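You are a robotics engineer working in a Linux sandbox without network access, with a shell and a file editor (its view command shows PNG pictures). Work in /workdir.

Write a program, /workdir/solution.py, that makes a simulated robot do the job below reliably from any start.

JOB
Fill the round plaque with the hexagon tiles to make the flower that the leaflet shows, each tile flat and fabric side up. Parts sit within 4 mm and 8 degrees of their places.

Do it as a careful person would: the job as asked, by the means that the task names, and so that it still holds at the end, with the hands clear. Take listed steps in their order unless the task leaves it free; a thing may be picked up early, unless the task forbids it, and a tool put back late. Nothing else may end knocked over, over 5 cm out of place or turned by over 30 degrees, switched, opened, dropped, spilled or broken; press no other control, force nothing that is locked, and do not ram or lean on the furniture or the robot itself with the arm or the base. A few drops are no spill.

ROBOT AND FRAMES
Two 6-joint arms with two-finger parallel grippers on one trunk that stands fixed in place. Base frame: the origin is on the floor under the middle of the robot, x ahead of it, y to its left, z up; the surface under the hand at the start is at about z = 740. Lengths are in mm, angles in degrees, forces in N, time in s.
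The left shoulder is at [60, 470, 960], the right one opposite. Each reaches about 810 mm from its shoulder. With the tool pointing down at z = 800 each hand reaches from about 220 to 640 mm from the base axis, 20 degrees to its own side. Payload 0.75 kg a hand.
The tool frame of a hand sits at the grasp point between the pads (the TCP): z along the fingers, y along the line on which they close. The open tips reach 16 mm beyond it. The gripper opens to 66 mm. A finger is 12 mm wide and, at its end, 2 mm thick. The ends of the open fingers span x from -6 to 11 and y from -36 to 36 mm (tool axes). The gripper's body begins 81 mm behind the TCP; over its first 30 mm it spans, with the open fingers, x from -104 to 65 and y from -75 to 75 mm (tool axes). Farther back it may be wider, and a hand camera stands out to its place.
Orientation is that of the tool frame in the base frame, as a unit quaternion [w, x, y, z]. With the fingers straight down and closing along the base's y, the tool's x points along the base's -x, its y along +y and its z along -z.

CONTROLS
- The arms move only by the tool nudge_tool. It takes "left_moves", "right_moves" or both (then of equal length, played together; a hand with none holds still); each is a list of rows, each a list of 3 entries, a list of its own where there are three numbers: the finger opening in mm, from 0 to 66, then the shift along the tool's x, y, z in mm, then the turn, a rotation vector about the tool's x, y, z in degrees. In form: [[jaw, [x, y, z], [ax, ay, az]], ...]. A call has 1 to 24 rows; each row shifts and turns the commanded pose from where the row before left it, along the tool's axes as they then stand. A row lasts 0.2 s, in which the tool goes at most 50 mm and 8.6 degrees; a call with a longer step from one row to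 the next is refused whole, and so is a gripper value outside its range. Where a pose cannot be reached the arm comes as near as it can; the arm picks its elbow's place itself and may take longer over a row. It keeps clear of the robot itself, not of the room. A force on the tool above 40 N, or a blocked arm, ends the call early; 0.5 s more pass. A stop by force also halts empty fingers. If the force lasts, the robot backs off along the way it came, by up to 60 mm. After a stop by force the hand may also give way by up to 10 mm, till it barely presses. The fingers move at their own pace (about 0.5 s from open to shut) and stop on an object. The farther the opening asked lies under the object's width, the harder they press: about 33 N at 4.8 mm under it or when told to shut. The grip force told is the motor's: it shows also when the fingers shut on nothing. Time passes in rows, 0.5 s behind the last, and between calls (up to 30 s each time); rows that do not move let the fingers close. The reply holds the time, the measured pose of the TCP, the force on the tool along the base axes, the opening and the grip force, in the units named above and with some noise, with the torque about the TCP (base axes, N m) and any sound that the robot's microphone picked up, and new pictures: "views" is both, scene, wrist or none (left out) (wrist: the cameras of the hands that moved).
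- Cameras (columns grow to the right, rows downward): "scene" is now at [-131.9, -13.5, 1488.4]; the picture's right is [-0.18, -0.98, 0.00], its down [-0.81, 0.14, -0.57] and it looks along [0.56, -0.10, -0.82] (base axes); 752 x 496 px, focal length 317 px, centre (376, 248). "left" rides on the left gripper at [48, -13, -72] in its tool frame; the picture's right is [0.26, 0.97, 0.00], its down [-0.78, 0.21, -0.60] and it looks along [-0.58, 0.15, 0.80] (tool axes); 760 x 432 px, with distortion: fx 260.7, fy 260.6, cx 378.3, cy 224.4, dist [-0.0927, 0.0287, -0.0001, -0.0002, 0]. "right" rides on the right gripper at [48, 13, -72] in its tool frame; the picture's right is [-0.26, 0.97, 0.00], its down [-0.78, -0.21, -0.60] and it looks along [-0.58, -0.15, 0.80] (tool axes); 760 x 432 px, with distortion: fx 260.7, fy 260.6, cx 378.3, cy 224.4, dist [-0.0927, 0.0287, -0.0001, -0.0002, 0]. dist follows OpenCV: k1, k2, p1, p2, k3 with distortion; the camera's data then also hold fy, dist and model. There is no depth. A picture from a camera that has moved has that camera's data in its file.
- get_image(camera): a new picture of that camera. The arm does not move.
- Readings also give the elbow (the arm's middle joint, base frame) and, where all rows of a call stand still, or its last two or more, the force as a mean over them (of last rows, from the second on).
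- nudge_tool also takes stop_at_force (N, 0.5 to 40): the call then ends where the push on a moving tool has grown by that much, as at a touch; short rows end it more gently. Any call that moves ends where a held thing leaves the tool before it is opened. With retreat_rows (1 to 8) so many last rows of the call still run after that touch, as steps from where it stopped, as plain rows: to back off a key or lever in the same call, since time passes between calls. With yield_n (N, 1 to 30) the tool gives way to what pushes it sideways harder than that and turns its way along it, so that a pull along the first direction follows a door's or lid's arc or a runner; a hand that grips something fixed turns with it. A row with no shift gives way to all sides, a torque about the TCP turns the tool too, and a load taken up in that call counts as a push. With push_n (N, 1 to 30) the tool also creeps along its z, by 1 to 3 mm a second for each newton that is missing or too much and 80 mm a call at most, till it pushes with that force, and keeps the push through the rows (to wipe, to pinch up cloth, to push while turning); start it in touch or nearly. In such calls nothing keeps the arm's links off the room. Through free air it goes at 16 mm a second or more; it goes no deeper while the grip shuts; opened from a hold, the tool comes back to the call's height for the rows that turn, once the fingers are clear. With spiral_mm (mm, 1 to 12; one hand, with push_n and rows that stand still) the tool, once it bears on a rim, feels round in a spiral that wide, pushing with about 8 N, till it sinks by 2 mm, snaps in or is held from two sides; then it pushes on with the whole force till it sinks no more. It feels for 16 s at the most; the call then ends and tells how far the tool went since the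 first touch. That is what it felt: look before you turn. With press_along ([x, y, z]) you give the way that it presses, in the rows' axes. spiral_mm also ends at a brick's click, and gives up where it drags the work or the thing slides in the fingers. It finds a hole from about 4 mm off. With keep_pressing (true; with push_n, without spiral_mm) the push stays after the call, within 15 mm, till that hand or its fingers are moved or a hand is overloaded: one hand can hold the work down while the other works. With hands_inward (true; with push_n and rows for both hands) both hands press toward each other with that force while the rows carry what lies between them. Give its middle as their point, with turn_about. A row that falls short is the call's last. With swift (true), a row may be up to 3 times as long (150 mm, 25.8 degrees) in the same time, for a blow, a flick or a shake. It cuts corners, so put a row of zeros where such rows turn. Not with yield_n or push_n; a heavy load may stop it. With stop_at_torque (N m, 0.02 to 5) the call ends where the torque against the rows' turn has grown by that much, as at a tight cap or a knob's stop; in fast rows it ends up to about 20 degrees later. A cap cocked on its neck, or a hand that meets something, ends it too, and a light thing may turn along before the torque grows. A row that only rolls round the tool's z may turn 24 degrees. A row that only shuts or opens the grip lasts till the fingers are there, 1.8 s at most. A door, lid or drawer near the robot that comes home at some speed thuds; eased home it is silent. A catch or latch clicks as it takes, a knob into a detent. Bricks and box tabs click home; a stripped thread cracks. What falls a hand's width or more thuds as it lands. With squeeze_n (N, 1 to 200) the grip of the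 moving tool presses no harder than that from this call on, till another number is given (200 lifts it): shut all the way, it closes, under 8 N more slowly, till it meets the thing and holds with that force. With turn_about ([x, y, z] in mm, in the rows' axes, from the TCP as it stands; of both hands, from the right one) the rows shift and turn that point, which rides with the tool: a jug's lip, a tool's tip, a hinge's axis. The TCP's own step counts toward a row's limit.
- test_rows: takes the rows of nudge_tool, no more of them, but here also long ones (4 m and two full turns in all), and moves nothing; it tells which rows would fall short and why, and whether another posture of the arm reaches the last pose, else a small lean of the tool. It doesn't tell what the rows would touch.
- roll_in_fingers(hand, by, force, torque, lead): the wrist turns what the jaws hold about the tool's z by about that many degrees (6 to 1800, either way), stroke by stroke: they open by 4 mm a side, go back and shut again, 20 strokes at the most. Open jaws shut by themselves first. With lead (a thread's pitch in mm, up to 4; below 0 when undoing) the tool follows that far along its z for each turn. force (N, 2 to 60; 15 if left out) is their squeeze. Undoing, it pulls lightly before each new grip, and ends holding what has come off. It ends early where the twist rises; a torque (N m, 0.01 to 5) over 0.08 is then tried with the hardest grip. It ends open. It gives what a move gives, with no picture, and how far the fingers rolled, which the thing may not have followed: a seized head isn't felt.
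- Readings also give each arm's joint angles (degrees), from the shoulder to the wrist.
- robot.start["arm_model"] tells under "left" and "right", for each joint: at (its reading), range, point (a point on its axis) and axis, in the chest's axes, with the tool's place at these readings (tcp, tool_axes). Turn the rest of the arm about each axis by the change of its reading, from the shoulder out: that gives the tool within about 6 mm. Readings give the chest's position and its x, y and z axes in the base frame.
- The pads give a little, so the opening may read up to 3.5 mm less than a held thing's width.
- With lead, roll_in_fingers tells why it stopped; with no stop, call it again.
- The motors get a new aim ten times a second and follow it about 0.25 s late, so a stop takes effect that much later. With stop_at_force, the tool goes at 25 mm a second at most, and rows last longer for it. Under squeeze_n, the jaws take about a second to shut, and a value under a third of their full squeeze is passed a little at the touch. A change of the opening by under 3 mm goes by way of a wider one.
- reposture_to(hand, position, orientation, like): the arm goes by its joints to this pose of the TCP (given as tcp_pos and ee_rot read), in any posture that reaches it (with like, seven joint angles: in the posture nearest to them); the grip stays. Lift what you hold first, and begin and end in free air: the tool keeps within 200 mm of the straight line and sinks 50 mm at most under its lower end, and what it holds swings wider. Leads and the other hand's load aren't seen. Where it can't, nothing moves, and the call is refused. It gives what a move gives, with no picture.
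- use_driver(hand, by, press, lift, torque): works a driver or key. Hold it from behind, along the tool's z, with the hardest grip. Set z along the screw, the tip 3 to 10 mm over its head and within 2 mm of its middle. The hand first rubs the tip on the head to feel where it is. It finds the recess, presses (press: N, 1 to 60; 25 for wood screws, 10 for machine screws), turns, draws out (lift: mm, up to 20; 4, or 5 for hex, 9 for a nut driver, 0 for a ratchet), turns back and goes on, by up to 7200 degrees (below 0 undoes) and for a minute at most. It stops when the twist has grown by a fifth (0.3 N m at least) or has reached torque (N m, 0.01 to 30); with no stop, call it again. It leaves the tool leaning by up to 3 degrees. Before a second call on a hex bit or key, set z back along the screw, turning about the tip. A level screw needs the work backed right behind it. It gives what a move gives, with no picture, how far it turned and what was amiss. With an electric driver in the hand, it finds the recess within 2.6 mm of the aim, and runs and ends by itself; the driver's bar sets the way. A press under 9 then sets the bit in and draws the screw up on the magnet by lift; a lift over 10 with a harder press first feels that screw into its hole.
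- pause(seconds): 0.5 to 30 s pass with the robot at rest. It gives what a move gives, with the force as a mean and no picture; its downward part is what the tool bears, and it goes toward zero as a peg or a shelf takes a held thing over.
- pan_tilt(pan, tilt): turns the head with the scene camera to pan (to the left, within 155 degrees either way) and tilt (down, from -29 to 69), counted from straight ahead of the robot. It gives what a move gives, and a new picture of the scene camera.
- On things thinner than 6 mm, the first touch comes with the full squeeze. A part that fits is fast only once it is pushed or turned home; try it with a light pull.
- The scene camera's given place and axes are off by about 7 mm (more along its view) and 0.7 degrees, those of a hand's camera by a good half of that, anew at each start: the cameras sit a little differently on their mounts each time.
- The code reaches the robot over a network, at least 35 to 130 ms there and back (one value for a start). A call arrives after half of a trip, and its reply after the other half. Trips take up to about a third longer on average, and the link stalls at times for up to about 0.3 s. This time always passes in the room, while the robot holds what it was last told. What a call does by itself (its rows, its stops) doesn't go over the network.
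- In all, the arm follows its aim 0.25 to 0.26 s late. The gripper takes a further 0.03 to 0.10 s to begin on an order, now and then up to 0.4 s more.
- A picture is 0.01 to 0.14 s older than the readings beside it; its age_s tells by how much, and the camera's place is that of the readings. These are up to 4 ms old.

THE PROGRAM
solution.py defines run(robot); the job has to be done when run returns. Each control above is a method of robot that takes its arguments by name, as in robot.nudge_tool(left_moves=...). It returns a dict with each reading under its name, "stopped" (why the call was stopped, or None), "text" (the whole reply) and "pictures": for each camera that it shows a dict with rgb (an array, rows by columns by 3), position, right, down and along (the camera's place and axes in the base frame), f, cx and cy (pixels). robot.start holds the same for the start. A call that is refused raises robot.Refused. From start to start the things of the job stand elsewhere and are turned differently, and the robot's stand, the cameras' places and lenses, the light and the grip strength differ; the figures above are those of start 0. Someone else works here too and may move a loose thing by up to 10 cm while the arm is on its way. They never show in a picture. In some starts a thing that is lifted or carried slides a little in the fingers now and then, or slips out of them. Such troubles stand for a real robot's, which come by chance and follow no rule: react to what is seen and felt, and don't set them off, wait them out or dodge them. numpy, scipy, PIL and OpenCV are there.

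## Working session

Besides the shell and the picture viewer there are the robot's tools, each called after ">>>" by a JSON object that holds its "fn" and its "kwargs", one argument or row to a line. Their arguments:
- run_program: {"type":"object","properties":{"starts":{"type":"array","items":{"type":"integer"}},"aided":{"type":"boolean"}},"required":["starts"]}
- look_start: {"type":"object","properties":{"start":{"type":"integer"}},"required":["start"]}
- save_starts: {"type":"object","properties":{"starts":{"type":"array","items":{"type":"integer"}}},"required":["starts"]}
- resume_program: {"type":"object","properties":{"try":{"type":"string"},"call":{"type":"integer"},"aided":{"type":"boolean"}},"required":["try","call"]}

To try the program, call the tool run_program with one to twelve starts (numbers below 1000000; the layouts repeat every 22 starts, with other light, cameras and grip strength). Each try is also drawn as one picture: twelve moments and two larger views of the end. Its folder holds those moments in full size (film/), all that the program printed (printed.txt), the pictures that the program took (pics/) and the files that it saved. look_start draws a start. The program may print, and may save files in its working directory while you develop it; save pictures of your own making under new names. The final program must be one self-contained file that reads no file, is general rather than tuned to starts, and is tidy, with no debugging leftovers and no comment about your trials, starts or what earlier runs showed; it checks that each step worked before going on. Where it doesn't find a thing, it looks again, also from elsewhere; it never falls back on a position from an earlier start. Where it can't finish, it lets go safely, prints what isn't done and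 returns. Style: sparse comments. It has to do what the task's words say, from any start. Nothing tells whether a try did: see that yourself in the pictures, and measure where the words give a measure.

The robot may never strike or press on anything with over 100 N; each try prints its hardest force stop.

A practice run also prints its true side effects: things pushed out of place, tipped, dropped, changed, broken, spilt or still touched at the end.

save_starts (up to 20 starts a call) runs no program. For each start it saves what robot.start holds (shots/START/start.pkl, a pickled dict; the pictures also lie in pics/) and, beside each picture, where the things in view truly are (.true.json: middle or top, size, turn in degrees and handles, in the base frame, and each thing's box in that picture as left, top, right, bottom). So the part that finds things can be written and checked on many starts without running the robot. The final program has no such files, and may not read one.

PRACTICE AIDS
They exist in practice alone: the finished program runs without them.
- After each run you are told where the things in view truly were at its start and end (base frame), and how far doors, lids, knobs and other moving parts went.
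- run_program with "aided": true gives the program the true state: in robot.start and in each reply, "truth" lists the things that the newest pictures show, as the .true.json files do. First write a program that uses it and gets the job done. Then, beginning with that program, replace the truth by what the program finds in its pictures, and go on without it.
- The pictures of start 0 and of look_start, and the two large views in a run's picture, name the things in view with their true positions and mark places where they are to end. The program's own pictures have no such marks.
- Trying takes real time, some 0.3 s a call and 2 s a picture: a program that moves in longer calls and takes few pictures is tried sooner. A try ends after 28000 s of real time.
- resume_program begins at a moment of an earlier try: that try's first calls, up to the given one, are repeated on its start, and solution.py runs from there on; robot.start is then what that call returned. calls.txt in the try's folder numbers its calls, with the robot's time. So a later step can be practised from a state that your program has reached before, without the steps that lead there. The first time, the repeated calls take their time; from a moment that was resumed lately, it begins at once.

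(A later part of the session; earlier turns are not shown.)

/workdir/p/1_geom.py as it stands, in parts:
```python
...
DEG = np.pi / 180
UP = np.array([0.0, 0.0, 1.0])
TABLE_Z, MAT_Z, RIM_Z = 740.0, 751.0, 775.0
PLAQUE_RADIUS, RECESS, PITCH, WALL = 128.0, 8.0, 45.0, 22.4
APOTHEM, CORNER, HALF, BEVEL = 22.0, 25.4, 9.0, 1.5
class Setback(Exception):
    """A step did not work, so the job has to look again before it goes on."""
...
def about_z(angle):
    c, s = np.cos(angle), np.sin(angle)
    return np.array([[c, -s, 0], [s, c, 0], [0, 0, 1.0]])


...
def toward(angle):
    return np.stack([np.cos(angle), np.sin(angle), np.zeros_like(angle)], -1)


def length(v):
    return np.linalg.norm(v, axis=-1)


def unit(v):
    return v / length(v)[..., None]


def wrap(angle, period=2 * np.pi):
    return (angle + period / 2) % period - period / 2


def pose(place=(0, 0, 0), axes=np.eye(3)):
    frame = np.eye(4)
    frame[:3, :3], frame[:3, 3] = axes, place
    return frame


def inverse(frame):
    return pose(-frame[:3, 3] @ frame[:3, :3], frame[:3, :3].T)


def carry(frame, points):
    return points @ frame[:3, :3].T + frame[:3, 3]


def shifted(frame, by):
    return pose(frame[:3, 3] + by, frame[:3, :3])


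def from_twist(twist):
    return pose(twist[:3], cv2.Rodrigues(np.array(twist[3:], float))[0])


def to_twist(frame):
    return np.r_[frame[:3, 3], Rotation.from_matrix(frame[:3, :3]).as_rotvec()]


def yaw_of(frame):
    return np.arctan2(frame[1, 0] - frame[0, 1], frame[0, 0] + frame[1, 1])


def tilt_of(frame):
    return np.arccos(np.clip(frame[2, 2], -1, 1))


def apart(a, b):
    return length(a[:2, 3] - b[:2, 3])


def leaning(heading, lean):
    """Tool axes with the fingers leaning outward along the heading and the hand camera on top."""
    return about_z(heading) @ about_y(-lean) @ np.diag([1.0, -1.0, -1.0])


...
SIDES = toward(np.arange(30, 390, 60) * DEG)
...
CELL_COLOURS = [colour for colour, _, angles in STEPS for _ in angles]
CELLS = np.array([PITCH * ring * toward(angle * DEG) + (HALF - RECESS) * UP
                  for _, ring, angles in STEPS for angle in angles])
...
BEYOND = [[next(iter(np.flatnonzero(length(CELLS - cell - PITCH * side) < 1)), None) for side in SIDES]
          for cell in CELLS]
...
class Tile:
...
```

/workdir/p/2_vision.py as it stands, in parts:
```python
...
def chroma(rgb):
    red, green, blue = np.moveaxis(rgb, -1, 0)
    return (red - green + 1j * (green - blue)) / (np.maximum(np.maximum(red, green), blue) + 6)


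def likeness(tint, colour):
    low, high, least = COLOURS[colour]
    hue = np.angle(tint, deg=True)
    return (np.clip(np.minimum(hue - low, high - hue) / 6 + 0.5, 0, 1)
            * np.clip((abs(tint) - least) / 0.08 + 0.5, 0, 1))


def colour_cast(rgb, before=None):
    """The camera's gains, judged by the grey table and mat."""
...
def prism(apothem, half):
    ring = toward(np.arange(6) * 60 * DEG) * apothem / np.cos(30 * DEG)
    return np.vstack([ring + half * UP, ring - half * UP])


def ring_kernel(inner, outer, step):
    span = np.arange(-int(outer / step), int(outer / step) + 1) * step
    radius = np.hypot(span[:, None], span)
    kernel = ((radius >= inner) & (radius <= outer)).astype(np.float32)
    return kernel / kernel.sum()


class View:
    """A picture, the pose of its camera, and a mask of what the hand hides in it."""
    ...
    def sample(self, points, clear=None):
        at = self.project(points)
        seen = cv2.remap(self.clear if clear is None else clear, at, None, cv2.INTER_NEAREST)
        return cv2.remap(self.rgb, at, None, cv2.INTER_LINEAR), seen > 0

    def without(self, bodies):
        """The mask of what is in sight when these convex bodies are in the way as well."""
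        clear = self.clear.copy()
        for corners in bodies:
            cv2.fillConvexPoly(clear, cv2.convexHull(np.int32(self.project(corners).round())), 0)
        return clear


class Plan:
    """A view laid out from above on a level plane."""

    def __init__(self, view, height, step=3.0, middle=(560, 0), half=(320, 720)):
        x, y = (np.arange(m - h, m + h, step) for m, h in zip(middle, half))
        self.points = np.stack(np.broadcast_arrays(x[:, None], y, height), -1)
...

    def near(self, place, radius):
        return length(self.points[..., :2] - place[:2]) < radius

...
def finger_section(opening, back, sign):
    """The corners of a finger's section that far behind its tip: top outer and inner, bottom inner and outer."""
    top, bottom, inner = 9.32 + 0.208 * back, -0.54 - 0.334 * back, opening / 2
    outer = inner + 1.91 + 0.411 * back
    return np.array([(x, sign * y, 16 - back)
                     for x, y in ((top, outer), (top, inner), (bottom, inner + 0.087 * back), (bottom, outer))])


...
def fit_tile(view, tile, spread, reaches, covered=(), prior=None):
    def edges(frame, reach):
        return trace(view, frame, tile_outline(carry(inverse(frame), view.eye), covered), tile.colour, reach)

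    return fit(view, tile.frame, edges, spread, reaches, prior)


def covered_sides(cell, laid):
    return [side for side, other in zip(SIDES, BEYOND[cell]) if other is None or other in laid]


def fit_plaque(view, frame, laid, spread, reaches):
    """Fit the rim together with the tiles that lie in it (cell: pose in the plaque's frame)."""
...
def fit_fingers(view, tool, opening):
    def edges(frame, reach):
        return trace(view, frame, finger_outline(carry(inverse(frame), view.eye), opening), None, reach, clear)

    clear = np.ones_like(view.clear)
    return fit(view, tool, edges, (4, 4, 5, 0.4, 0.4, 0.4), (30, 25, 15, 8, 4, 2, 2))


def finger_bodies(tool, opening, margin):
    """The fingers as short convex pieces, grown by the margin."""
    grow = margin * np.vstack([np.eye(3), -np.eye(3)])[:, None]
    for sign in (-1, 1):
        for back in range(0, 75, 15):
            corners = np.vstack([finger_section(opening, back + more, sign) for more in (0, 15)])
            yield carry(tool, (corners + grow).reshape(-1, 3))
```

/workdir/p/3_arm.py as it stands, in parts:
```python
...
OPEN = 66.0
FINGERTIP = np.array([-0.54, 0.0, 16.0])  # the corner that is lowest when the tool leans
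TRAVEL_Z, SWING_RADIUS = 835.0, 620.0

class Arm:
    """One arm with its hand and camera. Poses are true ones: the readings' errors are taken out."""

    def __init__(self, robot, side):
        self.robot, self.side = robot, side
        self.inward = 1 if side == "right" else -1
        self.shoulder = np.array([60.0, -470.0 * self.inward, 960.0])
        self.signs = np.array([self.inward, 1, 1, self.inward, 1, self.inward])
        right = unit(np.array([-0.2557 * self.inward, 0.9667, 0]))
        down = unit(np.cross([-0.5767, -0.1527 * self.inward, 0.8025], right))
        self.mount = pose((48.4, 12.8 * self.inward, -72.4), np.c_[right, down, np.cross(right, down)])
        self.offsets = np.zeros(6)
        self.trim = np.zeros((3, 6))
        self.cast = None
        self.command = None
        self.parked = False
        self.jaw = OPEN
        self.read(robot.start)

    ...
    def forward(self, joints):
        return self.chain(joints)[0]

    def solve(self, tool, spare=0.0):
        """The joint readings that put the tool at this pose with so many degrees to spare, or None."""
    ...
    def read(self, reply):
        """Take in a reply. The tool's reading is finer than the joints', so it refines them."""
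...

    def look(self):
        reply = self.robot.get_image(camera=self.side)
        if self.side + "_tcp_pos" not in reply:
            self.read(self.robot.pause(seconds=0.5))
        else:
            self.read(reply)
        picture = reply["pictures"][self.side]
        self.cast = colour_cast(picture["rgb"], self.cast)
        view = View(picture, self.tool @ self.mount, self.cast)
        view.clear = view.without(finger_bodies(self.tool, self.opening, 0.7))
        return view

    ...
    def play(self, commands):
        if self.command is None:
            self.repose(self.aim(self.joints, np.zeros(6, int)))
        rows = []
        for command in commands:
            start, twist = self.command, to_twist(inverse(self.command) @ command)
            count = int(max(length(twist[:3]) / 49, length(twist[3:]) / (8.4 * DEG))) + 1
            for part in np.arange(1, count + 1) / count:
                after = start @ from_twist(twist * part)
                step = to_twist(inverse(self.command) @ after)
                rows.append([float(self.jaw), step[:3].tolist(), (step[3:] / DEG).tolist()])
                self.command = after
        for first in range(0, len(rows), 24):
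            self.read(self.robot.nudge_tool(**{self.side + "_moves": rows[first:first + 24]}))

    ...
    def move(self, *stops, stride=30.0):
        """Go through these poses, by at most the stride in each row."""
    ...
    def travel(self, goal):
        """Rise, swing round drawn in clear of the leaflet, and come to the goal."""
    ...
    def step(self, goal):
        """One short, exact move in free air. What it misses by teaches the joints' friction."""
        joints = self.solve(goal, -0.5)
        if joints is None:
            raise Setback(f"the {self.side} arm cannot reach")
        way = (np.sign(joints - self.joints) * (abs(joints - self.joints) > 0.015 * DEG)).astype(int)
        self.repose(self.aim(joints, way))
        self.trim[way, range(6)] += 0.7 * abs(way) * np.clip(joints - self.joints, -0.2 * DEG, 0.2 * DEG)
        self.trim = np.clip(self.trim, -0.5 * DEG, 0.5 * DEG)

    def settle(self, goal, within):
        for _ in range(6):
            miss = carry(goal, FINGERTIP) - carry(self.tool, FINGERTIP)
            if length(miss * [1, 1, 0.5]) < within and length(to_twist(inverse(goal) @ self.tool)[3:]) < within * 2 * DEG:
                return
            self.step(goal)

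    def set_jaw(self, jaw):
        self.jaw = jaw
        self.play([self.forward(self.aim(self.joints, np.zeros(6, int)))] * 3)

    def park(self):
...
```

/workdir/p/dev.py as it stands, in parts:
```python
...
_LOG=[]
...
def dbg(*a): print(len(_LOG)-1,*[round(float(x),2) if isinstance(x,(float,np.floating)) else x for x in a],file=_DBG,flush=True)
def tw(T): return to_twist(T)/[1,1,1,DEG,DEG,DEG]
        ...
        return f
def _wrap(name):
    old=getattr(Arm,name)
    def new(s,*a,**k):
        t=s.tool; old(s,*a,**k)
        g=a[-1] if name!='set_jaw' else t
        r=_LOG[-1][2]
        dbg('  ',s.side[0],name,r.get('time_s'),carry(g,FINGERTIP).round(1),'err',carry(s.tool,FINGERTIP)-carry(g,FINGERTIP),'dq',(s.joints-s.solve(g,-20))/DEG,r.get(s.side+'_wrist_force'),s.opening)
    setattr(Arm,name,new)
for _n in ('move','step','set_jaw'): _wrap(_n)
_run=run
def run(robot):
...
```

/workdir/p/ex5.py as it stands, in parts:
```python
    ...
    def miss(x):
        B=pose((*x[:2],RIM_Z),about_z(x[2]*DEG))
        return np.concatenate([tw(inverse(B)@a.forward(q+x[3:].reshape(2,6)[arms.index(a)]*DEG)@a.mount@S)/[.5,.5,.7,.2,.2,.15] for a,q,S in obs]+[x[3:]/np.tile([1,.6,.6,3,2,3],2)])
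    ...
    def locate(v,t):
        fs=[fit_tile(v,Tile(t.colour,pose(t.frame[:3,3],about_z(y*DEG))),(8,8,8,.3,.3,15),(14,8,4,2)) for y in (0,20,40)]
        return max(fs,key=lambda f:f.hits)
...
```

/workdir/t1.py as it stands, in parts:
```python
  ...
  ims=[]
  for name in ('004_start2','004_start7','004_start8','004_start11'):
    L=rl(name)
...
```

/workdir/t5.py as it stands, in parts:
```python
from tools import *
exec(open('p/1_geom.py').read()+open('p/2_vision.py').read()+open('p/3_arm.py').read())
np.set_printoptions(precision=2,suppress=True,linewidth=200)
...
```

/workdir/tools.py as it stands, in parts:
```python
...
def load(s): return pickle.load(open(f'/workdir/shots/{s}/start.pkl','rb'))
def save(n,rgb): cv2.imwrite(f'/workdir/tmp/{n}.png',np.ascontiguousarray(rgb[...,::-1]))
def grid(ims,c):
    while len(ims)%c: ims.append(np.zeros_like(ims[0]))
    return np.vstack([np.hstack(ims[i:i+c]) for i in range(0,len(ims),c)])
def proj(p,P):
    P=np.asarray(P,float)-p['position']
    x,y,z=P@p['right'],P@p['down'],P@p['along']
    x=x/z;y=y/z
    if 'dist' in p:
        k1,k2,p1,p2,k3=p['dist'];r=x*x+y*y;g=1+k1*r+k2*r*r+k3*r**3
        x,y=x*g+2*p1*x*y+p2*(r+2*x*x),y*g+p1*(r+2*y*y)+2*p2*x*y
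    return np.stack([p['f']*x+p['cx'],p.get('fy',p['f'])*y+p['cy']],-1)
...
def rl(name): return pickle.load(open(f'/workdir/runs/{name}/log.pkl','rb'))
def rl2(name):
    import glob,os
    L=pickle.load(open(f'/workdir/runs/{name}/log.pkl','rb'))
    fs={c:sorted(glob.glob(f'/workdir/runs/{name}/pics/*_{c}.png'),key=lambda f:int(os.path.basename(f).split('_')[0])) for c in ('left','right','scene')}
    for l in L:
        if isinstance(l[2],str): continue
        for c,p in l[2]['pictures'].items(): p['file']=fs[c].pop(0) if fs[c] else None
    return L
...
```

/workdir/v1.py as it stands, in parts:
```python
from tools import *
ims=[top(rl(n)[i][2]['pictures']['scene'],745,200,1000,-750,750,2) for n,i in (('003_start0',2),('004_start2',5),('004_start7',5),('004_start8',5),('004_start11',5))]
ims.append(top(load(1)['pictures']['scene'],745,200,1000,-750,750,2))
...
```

View /workdir/tmp/a.png

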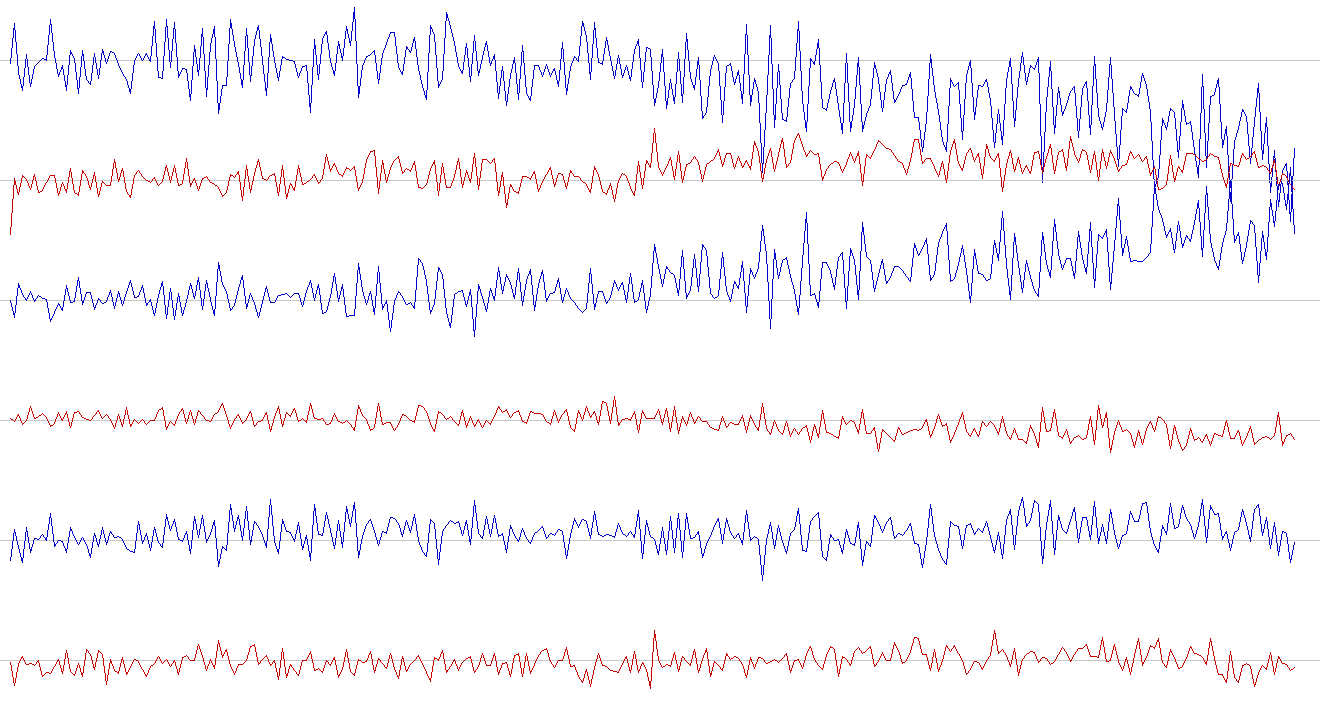

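```bash
cd /workdir; python3 - <<'E'
s=open('p/3_arm.py').read()
a=s.index('        reply = self.robot.get_image'); b=s.index('        picture = reply["pictures"]')
s=s[:a]+'''        reply = self.nudge([[self.jaw, [0, 0, 0], [0, 0, 0]]], views="wrist")
'''+s[b:]
s=s.replace('''    def look(self):''','''    def nudge(self, rows, **options):
        reply = self.robot.nudge_tool(**{self.side + "_moves": rows}, **options)
        self.read(reply)
        return reply

    def look(self):''')
s=s.replace('''                after = start @ from_twist(twist * part)
                step = to_twist(inverse(self.command) @ after)
                rows.append([float(self.jaw), step[:3].tolist(), (step[3:] / DEG).tolist()])
                self.command = after
''','''                step = to_twist(inverse(self.command) @ start @ from_twist(twist * part))
                shift, turn = step[:3].round(1), (step[3:] / DEG).round(2)
                rows.append([self.jaw, shift.tolist(), turn.tolist()])
                self.command = self.command @ from_twist(np.r_[shift, turn * DEG])
''')
s=s.replace('''self.read(self.robot.nudge_tool(**{self.side + "_moves": rows[first:first + 24]}))''','self.nudge(rows[first:first + 24])')
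s=s.replace('0.7 * abs(way)','0.25 * abs(way)')
s=s.replace('''length(miss * [1, 1, 0.5]) < within and length(to_twist(inverse(goal) @ self.tool)[3:]) < within * 2 * DEG:''','''length(miss[:2]) < within and abs(miss[2]) < height:''').replace('def settle(self, goal, within):','def settle(self, goal, within, height):')
s=s.replace('''        self.parked = False
        self.jaw = OPEN''','''        self.parked = False
        self.held = None
        self.jaw = OPEN''')
s=s.replace('''class Arm:''','''def tool_at(fingertip, heading, lean=35):
    return pose(fingertip, leaning(heading, lean * DEG)) @ pose(-FINGERTIP)


class Arm:''')
open('p/3_arm.py','w').write(s)
s=open('p/2_vision.py').read()
s=s.replace('''def covered_sides''','''def locate(view, spot, heights):
    """The best fit to the tile that makes this spot of colour, lying level or tilted."""
    sight = spot.frame[:3, 3] - view.eye
    places = [view.eye + sight * (height - view.eye[2]) / sight[2] for height in heights]

    def best(tilts, turns, spread):
        starts = [from_twist(np.r_[place, tilt]) @ pose(axes=about_z(turn * DEG))
                  for place in places for tilt in tilts for turn in turns]
        return max((fit_tile(view, Tile(spot.colour, start), spread, (14, 8, 4, 2, 2)) for start in starts),
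                   key=lambda found: found.share * min(found.hits, 15))

    level = best([np.zeros(3)], (0, 20, 40), (10, 10, 8, 0.5, 0.5, 15))
    if level.share > 0.8:
        return level
    tilted = best(18 * DEG * SIDES, (0, 30), (10, 10, 8, 10, 10, 15))
    return tilted if tilted.share > level.share + 0.1 else level


def covered_sides''')
open('p/2_vision.py','w').write(s)
E
cat > p/4_job.py <<'E'
# ---------------------------------------------------------------- what is where

SHUT, EASED, READY = 38.0, 52.0, 58.0
GRIP_DEPTH = 7.5
HAND_BODY = np.array([(x, y, z) for x, width in ((-104, 24), (-75, 24), (-40, 75), (0, 75), (30, 75), (65, 35))
                      for y in np.linspace(-width, width, 5) for z in ((-96, -125) if x < -90 else (-81, -111))])
RIM_CELLS = np.unique([(cell + PITCH * side).round(1) for cell, beyond in zip(CELLS, BEYOND)
                       for side, other in zip(SIDES, beyond) if other is None], axis=0)


def across(points):
    """How far points lie from the middle of a hexagon, measured across its flats."""
    return (points @ SIDES.T).max(-1)


class Table:
    """All that is known of the plaque, the tiles and the room around them."""

    def __init__(self):
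        self.plaque = None
        self.laid = {}
        self.loose = []
        self.plan = self.clutter = self.bare = None

    def seat(self, cell):
        return self.plaque @ self.laid.get(cell, pose(CELLS[cell]))

    def on_plaque(self, tile):
        return apart(tile.frame, self.plaque) < PLAQUE_RADIUS + 10

    def survey(self, view):
        """Take the loose tiles, the clutter and the bare places from a picture of the whole table."""
        plan = self.plan = Plan(view, MAT_Z + HALF + 2)
        bright = plan.rgb.max(-1)
        plain = (abs(plan.tint) < 0.17) & (bright > 0.35 * np.median(bright)) & plan.seen
        known = plan.near(self.plaque[:3, 3], PLAQUE_RADIUS + 28)
        around = cv2.filter2D(np.float32(plain | known), -1, ring_kernel(36, 52, plan.step))
        self.loose = []
        spots = [(strength + around[plan.index(tile.frame[:3, 3])], tile) for strength, tile in plan.spots(0.2)]
        for strength, tile in sorted(spots, key=lambda spot: -spot[0]):
            count = sum(other.colour == tile.colour for other in self.loose)
            if strength > 0.95 and count < len(self.open_cells(tile.colour)) and not self.on_plaque(tile):
                self.loose.append(tile)
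                known |= plan.near(tile.frame[:3, 3], 44)
        things = cv2.morphologyEx(np.uint8(~plain & ~known), cv2.MORPH_OPEN, np.ones((5, 5)))
        things = cv2.morphologyEx(things, cv2.MORPH_CLOSE, np.ones((9, 35)))
        self.clutter = cv2.distanceTransform(1 - things, cv2.DIST_L2, 5) * plan.step
        smooth, disc = cv2.blur(bright, (3, 3)), np.uint8(ring_kernel(0, 42, plan.step) > 0)
        self.bare = (cv2.erode(smooth * plain, disc) > 0.85 * cv2.dilate(smooth, disc)) & (self.clutter > 90)

    def open_cells(self, colour=None):
        return [cell for cell, own in enumerate(CELL_COLOURS) if cell not in self.laid and colour in (None, own)]

    def find_plaque(self, view):
        start = pose((*self.plaque[:2, 3], RIM_Z), about_z(yaw_of(self.plaque)))
        spread = (8, 8, 3, 0.5, 0.5, 4)
        found = fit_plaque(view, start, self.laid, spread, (12, 6, 3, 2))
        if found.share < 0.55:
            middle = Plan(view, RIM_Z, 4.0).plaque()
            for turn in () if middle is None else (0, -10, 10, -20, 20, 30):
                start = pose(middle, about_z(yaw_of(self.plaque) + turn * DEG))
                other = fit_plaque(view, start, self.laid, (20, 20, 3, 0.5, 0.5, 8), (25, 15, 8, 4, 2, 2))
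                found = other if other.hits > found.hits else found
        if found.share < 0.4 or found.hits < 25:
            raise Setback("the plaque is not where it was")
        self.plaque = found.frame

    def check_cell(self, view, cell):
        """Note how the tile lies in this cell. True if it is seen to sit flat on the floor."""
        tile, covered = Tile(CELL_COLOURS[cell], self.seat(cell)), covered_sides(cell, self.laid)
        flat = fit_tile(view, tile, (1.5, 1.5, 0.1, 0.1, 0.1, 3), (6, 3, 2), covered)
        seat = inverse(self.plaque) @ flat.frame
        if flat.share < 0.55 or flat.hits < 12 or length(seat[:3, 3] - CELLS[cell]) > 3.3:
            return False
        self.laid[cell] = seat
        return True

    def notice(self, view, middle, radius):
        """Bring what is known of the loose tiles about a place up to date."""
        plan = Plan(view, RIM_Z, 2.0, middle[:2], (radius + 60,) * 2)
        seen = []
        for _, spot in Plan(view, MAT_Z + HALF + 4, 2.0, middle[:2], (radius + 60,) * 2).spots(0.25):
            if length(spot.frame[:2, 3] - middle[:2]) > radius:
                continue
            if any(CELL_COLOURS[cell] == spot.colour and
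                   length(np.cross(self.seat(cell)[:3, 3] + 6 * UP - view.eye, unit(spot.frame[:3, 3] - view.eye))) < 12
                   for cell in self.laid):
                continue
            found = locate(view, spot, (RIM_Z + 2, RIM_Z + 16) if self.on_plaque(spot) else (MAT_Z + 6,))
            if found.share > 0.5 and found.hits > 20:
                seen.append(Tile(spot.colour, found.frame))

        def gone(tile):
            rgb, clear = view.sample(tile.frame[:3, 3] + np.arange(0, 31, 6)[:, None, None] * SIDES)
            return (any(new.colour == tile.colour and apart(new.frame, tile.frame) < 35 for new in seen)
                    or clear.all() and likeness(chroma(rgb), tile.colour).mean() < 0.05)

        self.loose = [tile for tile in self.loose if not gone(tile)] + seen
        return seen

    def room(self, tool, opening, ignore=None):
        """How far the hand is from everything but the tile ignored; below zero it would touch."""
        fingers = np.vstack([finger_section(opening, back, sign) for back in (0, 4, 8, 13, 19, 26, 35, 48) for sign in (-1, 1)])
        points = carry(tool, np.vstack([fingers, HAND_BODY]))
        body = np.arange(len(points)) >= len(fingers)
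        local = carry(inverse(self.plaque), points)
        outside = length(local[:, :2]) - PLAQUE_RADIUS
        inside = np.where(outside < -12, across(local[:, None] - RIM_CELLS).min(1) - (PITCH - WALL), -np.inf)
        gaps = [np.max([outside, inside, local[:, 2]], 0), np.maximum(outside, local[:, 2] + RECESS),
                np.where(body, points[:, 2] - MAT_Z, np.inf),
                np.where(points[:, 2] < 900, (self.clutter[self.plan.index(points)] - 25) / 4 + 4, np.inf)]
        for frame in [tile.frame for tile in self.loose if tile is not ignore] + [self.seat(cell) for cell in self.laid]:
            if apart(frame, tool) < 200:
                local = carry(inverse(frame), points)
                gaps.append(np.maximum(across(local) - APOTHEM, abs(local[:, 2]) - HALF))
        return (np.min(gaps, 0) - 4 * body).min()

    def entry(self, cell, most):
        """The shift from a cell's middle that leaves most room for a tile to go in."""
        steps = np.linspace(-most, most, 25)
        shifts = np.array([(x, y, 0) for x in steps for y in steps if np.hypot(x, y) <= most])
        crowding = 0.02 * length(shifts)
        for side, other in zip(SIDES, BEYOND[cell]):
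            if other is None:
                crowding += np.exp(2 * (shifts @ side - (WALL - APOTHEM)))
            elif other in self.laid:
                crowding += np.exp(2 * (shifts @ side - (self.laid[other][:3, 3] - CELLS[cell]) @ side + 2 * APOTHEM))
        return shifts[crowding.argmin()]


# ---------------------------------------------------------------- the job

class Job:
    def __init__(self, robot):
        self.robot = robot
        self.arms = [Arm(robot, "left"), Arm(robot, "right")]
        self.table = Table()
        self.scene_shift = np.zeros(3)
        self.pulled = np.zeros(3)
        self.chance = np.random.default_rng(0)

    def use(self, arm):
        for other in self.arms:
            if other is not arm:
                other.park()

    def scene(self):
        self.use(None)
        picture = self.robot.pan_tilt(pan=0, tilt=48)["pictures"]["scene"]
        axes = np.c_[picture["right"], picture["down"], picture["along"]]
        return View(picture, pose(picture["position"] + self.scene_shift, axes), colour_cast(picture["rgb"]))

    def calibrate(self):
        """Find each camera's mount from the fingers, and the joints' offsets from views of the plaque."""
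        view = self.scene()
        middle = Plan(view, RIM_Z - 4).plaque()
        if middle is None:
            raise Setback("no plaque is to be seen")
        sights = []
        for index, arm in enumerate(self.arms):
            self.use(arm)
            mounts, far = [], min(arm.reach(middle), 670)
            for reach, swing, aside, height in ((far - 10, 0, 25, 880), (far - 80, 3, 60, 850),
                                                (far - 80, -3, 20, 850), (far + 10, 0, 20, 825)):
                bearing = arm.bearing(middle) + swing * DEG * arm.inward
                arm.travel(tool_at((*(arm.shoulder + reach * toward(bearing))[:2], height),
                                   bearing + aside * DEG * arm.inward))
                view = arm.look()
                fingers = fit_fingers(view, arm.tool, arm.opening)
                if fingers.share > 0.7:
                    mounts.append(to_twist(inverse(fingers.frame) @ arm.tool))
                    view.hide(finger_bodies(fingers.frame, arm.opening))
                starts = [place for place in (Plan(view, RIM_Z, 4.0).plaque(), middle) if place is not None]
                found = max((fit_plaque(view, pose(place, about_z(turn * DEG)), {}, (30, 30, 20, 6, 6, 8),
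                                        (25, 15, 8, 4, 2, 2)) for place in starts for turn in (0, -15, 15)),
                            key=lambda found: found.hits)
                if found.share > 0.6 and found.hits > 60:
                    sights.append((index, arm.joints, inverse(view.frame) @ found.frame))
            if not mounts or sum(sight[0] == index for sight in sights) < 2:
                raise Setback(f"the {arm.side} camera does not show the plaque and fingers well")
            arm.mount = from_twist(np.median(mounts, axis=0)) @ arm.mount

        def plaque(guess):
            return pose((*guess[:2], RIM_Z), about_z(guess[2] * DEG))

        def misses(guess):
            offsets = guess[3:].reshape(2, 6)
            seen = [self.arms[i].forward(joints + offsets[i] * DEG) @ self.arms[i].mount @ sight for i, joints, sight in sights]
            twists = np.array([to_twist(inverse(plaque(guess)) @ frame) for frame in seen])
            return np.r_[(twists / np.repeat([0.5, 0.2 * DEG], 3)).ravel(), (offsets / [1, 0.6, 0.6, 3, 2, 3]).ravel()]

        guess = least_squares(misses, np.r_[middle[:2], np.zeros(13)], loss="soft_l1", f_scale=3).x
        for arm, offsets in zip(self.arms, guess[3:].reshape(2, 6)):
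            arm.offsets = offsets * DEG
        self.table.plaque = plaque(guess)
        self.scene_shift[:2] += guess[:2] - middle[:2]

    # ------------------------------------------------------------ planning

    def turn_for(self, arm, held, cell, beyond=4.0):
        """How the tile held like this is to be turned for the arm to lay it in the cell, or None."""
        for turn in np.array([60, 120, 0]) * DEG * arm.inward:
            turn += yaw_of(pose(axes=leaning(0, 35 * DEG)) @ held).__truediv__(60 * DEG).round() * 60 * DEG
            tool = self.table.plaque @ pose(CELLS[cell], about_z(turn)) @ inverse(held)
            out = beyond * toward(arm.bearing(tool[:3, 3]))
            if arm.solve(shifted(tool, out), 2) is not None and arm.solve(shifted(tool, 45 * UP), 2) is not None:
                return turn
        return None

    def serves(self, arm, cell, beyond=6.0):
        held = inverse(tool_at((HALF - GRIP_DEPTH) * UP, 0.0, 40))
        return self.turn_for(arm, held, cell, beyond) is not None

    def grasp_for(self, arm, tile, cell):
        """The cheapest grasp of the tile as (cost, tool pose). One fit for laying it in the cell is preferred."""
        place, best = tile.frame[:3, 3], (np.inf, None)
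        for turn in range(0, 360, 10):
            closing = tile.frame[:3, :3] @ toward((turn + 90) * DEG)
            heading = np.arctan2(-closing[0], closing[1])
            aside = wrap(heading - arm.bearing(place)) * arm.inward / DEG
            if not -5 < aside < 120:
                continue
            level = pose(place, np.c_[toward(heading), closing, np.cross(toward(heading), closing)])
            for lean, back, extra in ((35, 0, 0), (40, 0, 0.5), (28, 0, 1.5), (40, 4, 2), (44, 7, 4)):
                cost = {0: 0, 30: 14}.get(turn % 60, 20) + extra + abs(aside - 40) / 30 + 10 * abs(closing[2])
                tool = level @ tool_at((-back * (turn % 60 == 0), 0, HALF - GRIP_DEPTH), 0.0, lean)
                if cost > best[0] or arm.solve(shifted(tool, 70 * UP), 1) is None:
                    continue
                joints = arm.solve(shifted(tool, 2 * toward(heading)), 1)
                if joints is None:
                    continue
                cost += max(18 - joints[4] / DEG, 0) / 3 + 4 * max(3 - self.table.room(tool, READY, tile), 0)
                if turn % 60 == 0 and not (cell is not None and self.fit_to_lay(arm, inverse(tool) @ tile.frame, cell)):
                    cost += 8
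                if cost < best[0]:
                    best = cost, tool
        return best

    def fit_to_lay(self, arm, held, cell):
        square = pose(axes=leaning(0, 36 * DEG)) @ held
        fingertip = carry(inverse(held), FINGERTIP)
        return (tilt_of(square) < 10 * DEG and abs(wrap(yaw_of(square), 60 * DEG)) < 8 * DEG
                and fingertip[2] > -3 and self.turn_for(arm, held, cell) is not None)

    def next_task(self, colour):
        """Share the loose tiles of a colour out among its open cells, and choose a pair."""
        table = self.table
        tiles, cells = [tile for tile in table.loose if tile.colour == colour], table.open_cells(colour)
        if not tiles:
            raise Setback(f"no {colour} tile is to be seen")
        costs = np.array([[min((arm.reach(tile.frame[:3, 3]) + 300 * (arm.reach(tile.frame[:3, 3]) > 690)
                                for arm in self.arms if self.serves(arm, cell)), default=5000)
                           - 1000 * table.on_plaque(tile) for cell in cells] for tile in tiles])
        row, column = min(zip(*linear_sum_assignment(costs)), key=lambda pair: costs[pair])
        return tiles[row], cells[column]

    # ------------------------------------------------------------ handling tiles

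    def hover(self, arm, place, height=830.0):
        """Take a picture from over a place, or from as near as is safe."""
        bearing = arm.bearing(place)
        over = (*(arm.shoulder + min(arm.reach(place) - 15, 660) * toward(bearing))[:2], height)
        tools = [tool_at(over, bearing + aside * DEG * arm.inward) for aside in (35, 25, 50, 15)]
        tools = [tool for tool in tools if arm.solve(tool, 2) is not None]
        if not tools:
            raise Setback(f"the {arm.side} arm cannot reach")
        self.use(arm)
        arm.jaw = OPEN
        arm.travel(max(tools, key=lambda tool: min(self.table.room(tool, OPEN), 3)))
        return arm.look()

    def follow(self, arm, tile):
        """Look at a tile again from nearer by."""
        tilt = 0.5 if tilt_of(tile.frame) < 5 * DEG else 5
        found = fit_tile(arm.look(), tile, (4, 4, 3, tilt, tilt, 6), (8, 4, 2, 2))
        if found.share < 0.45 or found.hits < 12:
            raise Setback(f"the {tile.colour} tile is not where it was")
        tile.frame = found.frame

    def pick(self, arm, tile, cell):
        table, place = self.table, tile.frame[:3, 3]
        seen = [other for other in table.notice(self.hover(arm, place), place, 125) if other.colour == tile.colour]
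        if not seen:
            raise Setback(f"the {tile.colour} tile is not where it was")
        tile = min(seen, key=lambda other: apart(other.frame, tile.frame))
        cost, tool = self.grasp_for(arm, tile, cell)
        if tool is None:
            raise Setback(f"the {tile.colour} tile is out of reach")
        grasp = inverse(tile.frame) @ tool
        arm.travel(shifted(tool, 32 * UP))
        self.follow(arm, tile)
        arm.jaw = min(2 * abs(prism(APOTHEM, HALF) @ grasp[:3, 1]).max() + READY - 2 * APOTHEM, OPEN)
        arm.move(shifted(tile.frame @ grasp, 24 * UP), shifted(tile.frame @ grasp, 2 * UP), stride=8)
        self.follow(arm, tile)
        arm.settle(tile.frame @ grasp, 1.5, 0.8)
        table.loose.remove(tile)
        arm.held = Tile(tile.colour, inverse(arm.tool) @ tile.frame)
        arm.held.frame[1, 3] = 0
        arm.set_jaw(SHUT)
        self.check_grip(arm)
        arm.move(shifted(arm.tool, (TRAVEL_Z - 10 - arm.tool[2, 3]) * UP), stride=15)
        self.check_held(arm)

    def check_grip(self, arm):
        if not SHUT + 2 < arm.opening < 2 * CORNER + 2:
            arm.held = None
            raise Setback("the fingers hold no tile")

    def check_held(self, arm):
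        """Measure how the tile sits in the fingers. Gives the view, with that tile masked."""
        view = arm.look()
        self.check_grip(arm)
        tile = Tile(arm.held.colour, arm.tool @ arm.held.frame)
        found = fit_tile(view, tile, (2, 2, 1.5, 1.5, 1.5, 3), (6, 3, 2))
        if found.share < 0.65:
            starts = [Tile(tile.colour, tile.frame @ from_twist(np.r_[0, 0, 0, pitch * DEG * arm.held.frame[1, :3]]))
                      for pitch in (0, -15, 15)]
            slid = max((fit_tile(view, start, (6, 6, 5, 8, 8, 8), (20, 12, 6, 3, 2)) for start in starts),
                       key=lambda other: other.share)
            found = slid if slid.share > found.share + 0.1 else found
        arm.held.frame = inverse(arm.tool) @ found.frame
        if found.share < 0.4:
            raise Setback("the tile sits askew in the fingers")
        view.clear = view.without([carry(found.frame, prism(APOTHEM + 0.3, HALF))])
        return view

    def set_down(self, arm, taker, cell=None, keep_off=None):
        """Put the held tile on a bare place from which the taker can pick it up well."""
        table, held = self.table, arm.held
        places = table.plan.points[::4, ::4][table.bare[::4, ::4]]
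        cost = 0.2 * length(places - arm.tool[:3, 3]) + 3 * np.maximum(abs(taker.reach(places) - 530) - 80, 0)
        for frame in (table.plaque, table.plaque if keep_off is None else keep_off):
            cost += 50 * np.maximum(PLAQUE_RADIUS + 50 - length(places[:, :2] - frame[:2, 3]), 0)
        for tile in table.loose:
            cost += 50 * np.maximum(80 - length(places[:, :2] - tile.frame[:2, 3]), 0)
        cost += 50 * np.maximum(arm.reach(places) - 670, 0)
        lean = min(range(22, 43, 2), key=lambda lean: tilt_of(pose(axes=leaning(0, lean * DEG)) @ held.frame))
        options = []
        for index in cost.argsort()[:40]:
            for aside in (35, 20, 50, 65):
                tool = tool_at(places[index], arm.bearing(places[index]) + aside * DEG * arm.inward, lean)
                tool = shifted(tool, (TABLE_Z - carry(tool @ held.frame, prism(APOTHEM, HALF))[:, 2].min()) * UP)
                if arm.solve(tool, 6) is not None and arm.solve(shifted(tool, 80 * UP), 6) is not None:
                    tile = Tile(held.colour, pose(places[index], about_z(yaw_of(tool @ held.frame))))
                    awkward = min(self.grasp_for(taker, tile, cell)[0], 40) + 4 * max(3 - table.room(tool, READY), 0)
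                    options.append((cost[index] / 20 + awkward, tool, tile))
            if len(options) > 12:
                break
        if not options:
            raise Setback("there is no bare place for a tile")
        _, tool, tile = min(options, key=lambda option: option[0])
        arm.travel(shifted(tool, 55 * UP))
        table.notice(self.check_held(arm), tile.frame[:3, 3], 80)
        if any(apart(other.frame, tile.frame) < 58 for other in table.loose):
            raise Setback("a tile lies on the place chosen")
        arm.move(shifted(tool, 14 * UP), stride=12)
        arm.move(tool, stride=4)
        self.release(arm, min(arm.opening + 14, OPEN))
        table.loose.append(tile)
        return tile

    def release(self, arm, opening):
        arm.held = None
        arm.set_jaw(opening)
        arm.move(shifted(arm.tool, 35 * UP), stride=12)

    def lay(self, arm, cell):
        table, turn = self.table, self.turn_for(arm, arm.held.frame, cell)
        inner = None not in BEYOND[cell]
        brink = 2 * HALF if any(other in table.laid for other in BEYOND[cell]) else RECESS

        def tool(shift, lift):
            return table.plaque @ pose(CELLS[cell] + shift + lift * UP, about_z(turn)) @ inverse(arm.held.frame)

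        def measure():
            view = self.check_held(arm)
            table.find_plaque(view)
            return view, (inverse(table.plaque) @ arm.tool @ arm.held.frame)[:3, 3] - CELLS[cell]

        arm.travel(tool(0, 40))
        view, _ = measure()
        for other in BEYOND[cell]:
            if other in table.laid:
                table.check_cell(view, other)
        for attempt in range(8):
            if not self.fit_to_lay(arm, arm.held.frame, cell):
                raise Setback("the tile has slid in the fingers")
            low = next((lift for lift in np.arange(0.5, 13, 0.5) if table.room(tool(0, lift), EASED) > 0.7), 13)
            packs = inner or low < RECESS - 3
            entry = table.entry(cell, 3.0 if packs else 1.5) + 0.8 * (attempt > 1) * toward(2.1 * attempt)
            arm.move(tool(entry, brink + 4), stride=6)
            measure()
            arm.settle(tool(entry, brink + 2.5), 0.6, 1.5)
            arm.move(tool(entry, low), stride=3)
            _, off = measure()
            if off[2] < max(low + 2.5, RECESS - 3 if low < RECESS - 3 else 2 * HALF - 5):
                break
        else:
            raise Setback(f"the {arm.held.colour} tile does not go in")
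        if packs and CELLS[cell][:2].any():
            arm.move(tool(unit(CELLS[cell] * [1, 1, 0]) * (2.0 if inner else 1.0), low), stride=1.5)
        elif not packs:
            arm.settle(tool(entry, low), 0.7, 2.0)
        self.release(arm, EASED)
        view = arm.look()
        table.find_plaque(view)
        if not table.check_cell(view, cell):
            raise Setback(f"a {CELL_COLOURS[cell]} tile does not sit flat")

    def deliver(self, tile, cell):
        """Bring a tile to its cell, by way of bare places where one grip or one arm cannot do it."""
        for _ in range(4):
            place = tile.frame[:3, 3]
            nearest = sorted(self.arms, key=lambda arm: arm.reach(place))
            taker = next((arm for arm in nearest if self.serves(arm, cell)), None)
            if taker is None:
                raise Setback("a cell is out of reach")
            arm = taker if taker.reach(place) < 680 else nearest[0]
            self.pick(arm, tile, cell)
            if self.fit_to_lay(arm, arm.held.frame, cell):
                return self.lay(arm, cell)
            tile = self.set_down(arm, taker, cell)
        raise Setback(f"no good grip on the {tile.colour} tile")

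    # ------------------------------------------------------------ the plaque

    def pull_needed(self, beyond):
        """The least pull that brings all open cells within reach with so much to spare: (angle, distance)."""
        table, options = self.table, []
        plaque = table.plaque
        for angle in (180, 150, 210):
            way = plaque[:3, :3] @ toward(angle * DEG)
            if np.argmax(CELLS @ toward(angle * DEG) - length(CELLS) / 2) in table.laid:
                continue
            for distance in range(0, 90, 3):
                if length(self.pulled + distance * way) > 43:
                    break
                table.plaque = shifted(plaque, distance * way)
                short = sum(not any(self.serves(arm, cell, beyond) for arm in self.arms) for cell in table.open_cells())
                options.append((1000 * short + distance + 10 * len(self.crowding(table.plaque)), angle, distance))
                if not short:
                    break
        table.plaque = plaque
        return min(options, default=(0, 0, 0))[1:]

    def crowding(self, plaque):
        return [tile for tile in self.table.loose if apart(tile.frame, plaque) < PLAQUE_RADIUS + 45]

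    def bring_near(self):
        """Slide the plaque a little nearer by its rim if its far cells are beyond the arms."""
        table = self.table
        if all(any(self.serves(arm, cell) for arm in self.arms) for cell in table.open_cells()):
            return
        angle, distance = self.pull_needed(13.0)
        if not distance:
            return
        way = table.plaque[:3, :3] @ toward(angle * DEG) * [1, 1, 0]
        goal = shifted(table.plaque, distance * way)
        for tile in self.crowding(goal):
            arm = min(self.arms, key=lambda arm: arm.reach(tile.frame[:3, 3]))
            self.pick(arm, tile, None)
            self.set_down(arm, arm, keep_off=goal)
        inner = 100.0 if angle == 180 else 2 * PITCH + WALL

        def grip(arm):
            return table.plaque @ tool_at((inner + PLAQUE_RADIUS) / 2 * toward(angle * DEG) - 5.5 * UP,
                                          (angle - 90 * arm.inward) * DEG)

        arms = [arm for arm in self.arms if all(arm.solve(shifted(grip(arm), by), 5) is not None
                                                for by in (0, 50 * UP, (distance + 20) * way))]
        if not arms:
            raise Setback("the plaque is out of reach")
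        arm = max(arms, key=lambda arm: min(table.room(grip(arm), 50), 2) - arm.reach(grip(arm)[:3, 3]) / 1000)
        self.use(arm)
        arm.jaw = PLAQUE_RADIUS - inner + 18
        arm.travel(shifted(grip(arm), 50 * UP))
        table.find_plaque(arm.look())
        before = table.plaque
        arm.move(shifted(grip(arm), 30 * UP), shifted(grip(arm), 2 * UP), stride=8)
        arm.settle(grip(arm), 1.5, 1.0)
        arm.set_jaw(PLAQUE_RADIUS - inner - 8)
        start, lead = arm.tool, 0.0
        for _ in range(3):
            rest = distance - (arm.tool[:3, 3] - start[:3, 3]) @ way
            if rest > 1.5:
                lead = min(lead + rest, distance + 20)
                arm.move(shifted(start, lead * way), stride=4)
        self.release(arm, PLAQUE_RADIUS - inner + 18)
        table.plaque = shifted(before, distance * way)
        table.find_plaque(self.hover(arm, table.plaque[:3, 3], 850))
        self.pulled += table.plaque[:3, 3] - before[:3, 3]

    def inspect(self):
        table = self.table
        for arm in sorted(self.arms, key=lambda arm: arm.parked):
            view = self.hover(arm, table.plaque[:3, 3], 870)
            table.find_plaque(view)
            for cell in range(len(CELLS)):
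                table.check_cell(view, cell)
            table.notice(view, table.plaque[:3, 3], PLAQUE_RADIUS + 30)

    def recover(self):
        for arm in self.arms:
            if arm.held and arm.opening > SHUT + 2:
                self.set_down(arm, arm)
            elif not arm.parked:
                self.release(arm, max(arm.jaw, EASED))
        self.table.survey(self.scene())
        self.inspect()

    def work(self):
        table = self.table
        self.calibrate()
        table.survey(self.scene())
        setbacks, unsure = 0, False
        while table.open_cells() and setbacks < 8:
            try:
                if unsure:
                    self.recover()
                    unsure = False
                    continue
                self.bring_near()
                self.deliver(*self.next_task(CELL_COLOURS[table.open_cells()[0]]))
            except Setback as setback:
                print(f"Looking again: {setback}.")
                setbacks, unsure = setbacks + 1, True
        self.inspect()
        self.use(None)


def run(robot):
    Job(robot).work()
E
python3 - <<'E'
s=open('/workdir/p/2_vision.py').read()
s=s.replace('''        return clear


class Plan''','''        return clear

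    def hide(self, bodies):
        self.clear[:] = 1
        self.clear = self.without(bodies)


class Plan''')
s=s.replace('''    def near(self, place''','''    def index(self, places):
        steps = np.int32(((places[..., :2] - self.points[0, 0, :2]) / self.step).round())
        return tuple(np.clip(steps, 0, np.array(self.seen.shape) - 1).T)

    def near(self, place''')
s=s.replace('def finger_bodies(tool, opening, margin):','def finger_bodies(tool, opening, margin=0.7):')
open('/workdir/p/2_vision.py','w').write(s)
s=open('/workdir/p/3_arm.py').read()
s=s.replace('view.clear = view.without(finger_bodies(self.tool, self.opening, 0.7))','view.hide(finger_bodies(self.tool, self.opening))')
open('/workdir/p/3_arm.py','w').write(s)
s=open('/workdir/p/dev.py').read()
a=s.index('def _wrap'); b=s.index('_run=run')
s=s[:a]+'''def F(v,n=1): return '['+' '.join(f'{x:.{n}f}' for x in np.ravel(v))+']'
def P(T): return F(T[:3,3])+f' y{wrap(yaw_of(T),60*DEG)/DEG:.1f} t{tilt_of(T)/DEG:.1f}'
def _hook(cls,name,before=None,after=None):
    old=getattr(cls,name) if cls else globals()[name]
    def new(*a,**k):
        if before: before(*a,**k)
        try: r=old(*a,**k)
        except Setback as e:
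            if not hasattr(e,'seen'): e.seen=1; dbg('SETBACK',name,e,_FIT[0] and f'{_FIT[0].hits:.0f} {_FIT[0].share:.2f}')
            raise
        if after: after(r,*a,**k)
        return r
    if cls: setattr(cls,name,new)
    else: globals()[name]=new
_FIT=[None]
def _q(): return f'h{_FIT[0].hits:.0f} s{_FIT[0].share:.2f}'
_hook(None,'fit',None,lambda r,*a,**k:_FIT.__setitem__(0,r))
for _n in ('move','step'): _hook(Arm,_n,None,lambda r,s,*a,n=_n,**k:dbg('    ',s.side[0],n,_LOG[-1][2].get('time_s'),F(carry(a[-1],FINGERTIP)),'err',F(carry(s.tool,FINGERTIP)-carry(a[-1],FINGERTIP)),'F',_LOG[-1][2].get(s.side+'_wrist_force'),s.opening))
for _n in ('look','set_jaw'): _hook(Arm,_n)
_hook(None,'locate',None,lambda r,v,t,h:dbg('   locate',t.colour,P(r.frame),f'h{r.hits:.0f} s{r.share:.2f}'))
_hook(Table,'survey',None,lambda r,s,v:dbg('SURVEY',len(s.loose),*[t.colour[0]+F(t.frame[:2,3],0) for t in s.loose]))
_hook(Table,'find_plaque',None,lambda r,s,v:dbg('  plaque',P(s.plaque),_q(),*[('off '+P(pose(-CELLS[_CELL[0]])@inverse(s.plaque)@a.tool@a.held.frame)) for a in _JOB[0].arms if a.held]))
_hook(Table,'check_cell',None,lambda r,s,v,c:dbg('   cell',c,r,P(pose(-CELLS[c])@inverse(s.plaque)@_FIT[0].frame),_q()))
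_JOB=[None];_CELL=[0]
_hook(Job,'calibrate',lambda s:_JOB.__setitem__(0,s),lambda r,s:dbg('CAL',P(s.table.plaque),*[F(a.offsets/DEG) for a in s.arms],F(s.scene_shift)))
_hook(Job,'pick',lambda s,a,t,c:dbg('PICK',a.side,t.colour,P(t.frame),c))
_hook(Job,'follow',None,lambda r,s,a,t:dbg('  follow',P(t.frame),_q()))
_hook(Job,'check_held',None,lambda r,s,a:dbg('  held',F(tw(tool_at((0,0,0),0.,35)@a.held.frame@pose(axes=about_z(-(yaw_of(tool_at((0,0,0),0.,35)@a.held.frame)/60/DEG).round()*60*DEG)))),_q(),a.opening))
_hook(Job,'lay',lambda s,a,c:(_CELL.__setitem__(0,c),dbg('LAY',a.side,c,CELL_COLOURS[c])),lambda r,s,a,c:dbg('LAID',c,P(pose(-CELLS[c])@s.table.laid[c]),_q()))
_hook(Job,'set_down',None,lambda r,s,a,*b,**k:dbg('SETDOWN',a.side,P(r.frame)))
_hook(Job,'pull_needed',None,lambda r,*a:dbg('PULL',r))
for _n in ('deliver','bring_near','next_task'): _hook(Job,_n)
for _n in ('inspect','recover'): _hook(Job,_n,lambda *a,n=_n:dbg(n.upper()))
'''+s[b:]
open('/workdir/p/dev.py','w').write(s)
E
cat > mk.sh <<'E'
cat p/1_geom.py p/2_vision.py p/3_arm.py p/4_job.py > final.py
cat final.py p/dev.py $1 > solution.py
E
sh mk.sh
cat > t6.py <<'E'
from tools import *
exec(open('final.py').read())
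ims=[]
for p in [rl(n)[i][2]['pictures']['scene'] for n,i in (('003_start0',2),('004_start2',5),('004_start7',5),('004_start8',5),('004_start11',5))]+[load(3)['pictures']['scene']]:
    v=View(p,pose(p['position'],np.c_[p['right'],p['down'],p['along']]),colour_cast(p['rgb']))
    t=Table(); t.plaque=pose(Plan(v,RIM_Z-4).plaque()); t.survey(v); print(t.plaque[:3,3],len(t.loose),[(x.colour[0],round(float(s),2)) for s,x in t.plan.spots(.2)][14:25])
    im=np.clip(t.plan.rgb,0,255); im[t.clutter==0]=im[t.clutter==0]*.5+[120,0,0]; im[t.bare]*=[.7,1,.7]; im=np.uint8(im)
    for x in t.loose: cv2.circle(im,tuple(int(i) for i in t.plan.index(x.frame[:3,3])[::-1]),10,(0,0,0))
    ims.append(im[::-1,::-1])
save('a',grid(ims,2))
E
python3 t6.py
```

```text
[543. -60. 771.] 19 [('p', 0.79), ('b', 0.78), ('b', 0.78), ('b', 0.77), ('y', 0.73), ('p', 0.73), ('p', 0.52), ('y', 0.43), ('y', 0.37), ('r', 0.32), ('y', 0.31)]
[552.  54. 771.] 19 [('b', 0.8), ('b', 0.79), ('r', 0.79), ('p', 0.78), ('p', 0.75), ('y', 0.58), ('y', 0.5), ('y', 0.39), ('p', 0.35), ('y', 0.3), ('r', 0.28)]
[531.  -3. 771.] 19 [('b', 0.9), ('b', 0.9), ('p', 0.89), ('r', 0.89), ('r', 0.86), ('y', 0.65), ('y', 0.48), ('y', 0.36), ('y', 0.3), ('p', 0.28), ('r', 0.28)]
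[540. -48. 771.] 19 [('b', 0.63), ('b', 0.62), ('b', 0.6), ('b', 0.58), ('p', 0.58), ('y', 0.51), ('y', 0.43), ('p', 0.41), ('p', 0.34), ('y', 0.34), ('y', 0.3)]
[546. -48. 771.] 19 [('r', 0.85), ('r', 0.84), ('r', 0.83), ('p', 0.82), ('p', 0.82), ('y', 0.71), ('y', 0.4), ('p', 0.36), ('y', 0.32), ('r', 0.31), ('r', 0.31)]
[537. -42. 771.] 18 [('y', 0.87), ('p', 0.85), ('p', 0.79), ('p', 0.75), ('y', 0.63), ('y', 0.49), ('y', 0.48), ('y', 0.32), ('y', 0.3), ('p', 0.3), ('p', 0.25)]
```

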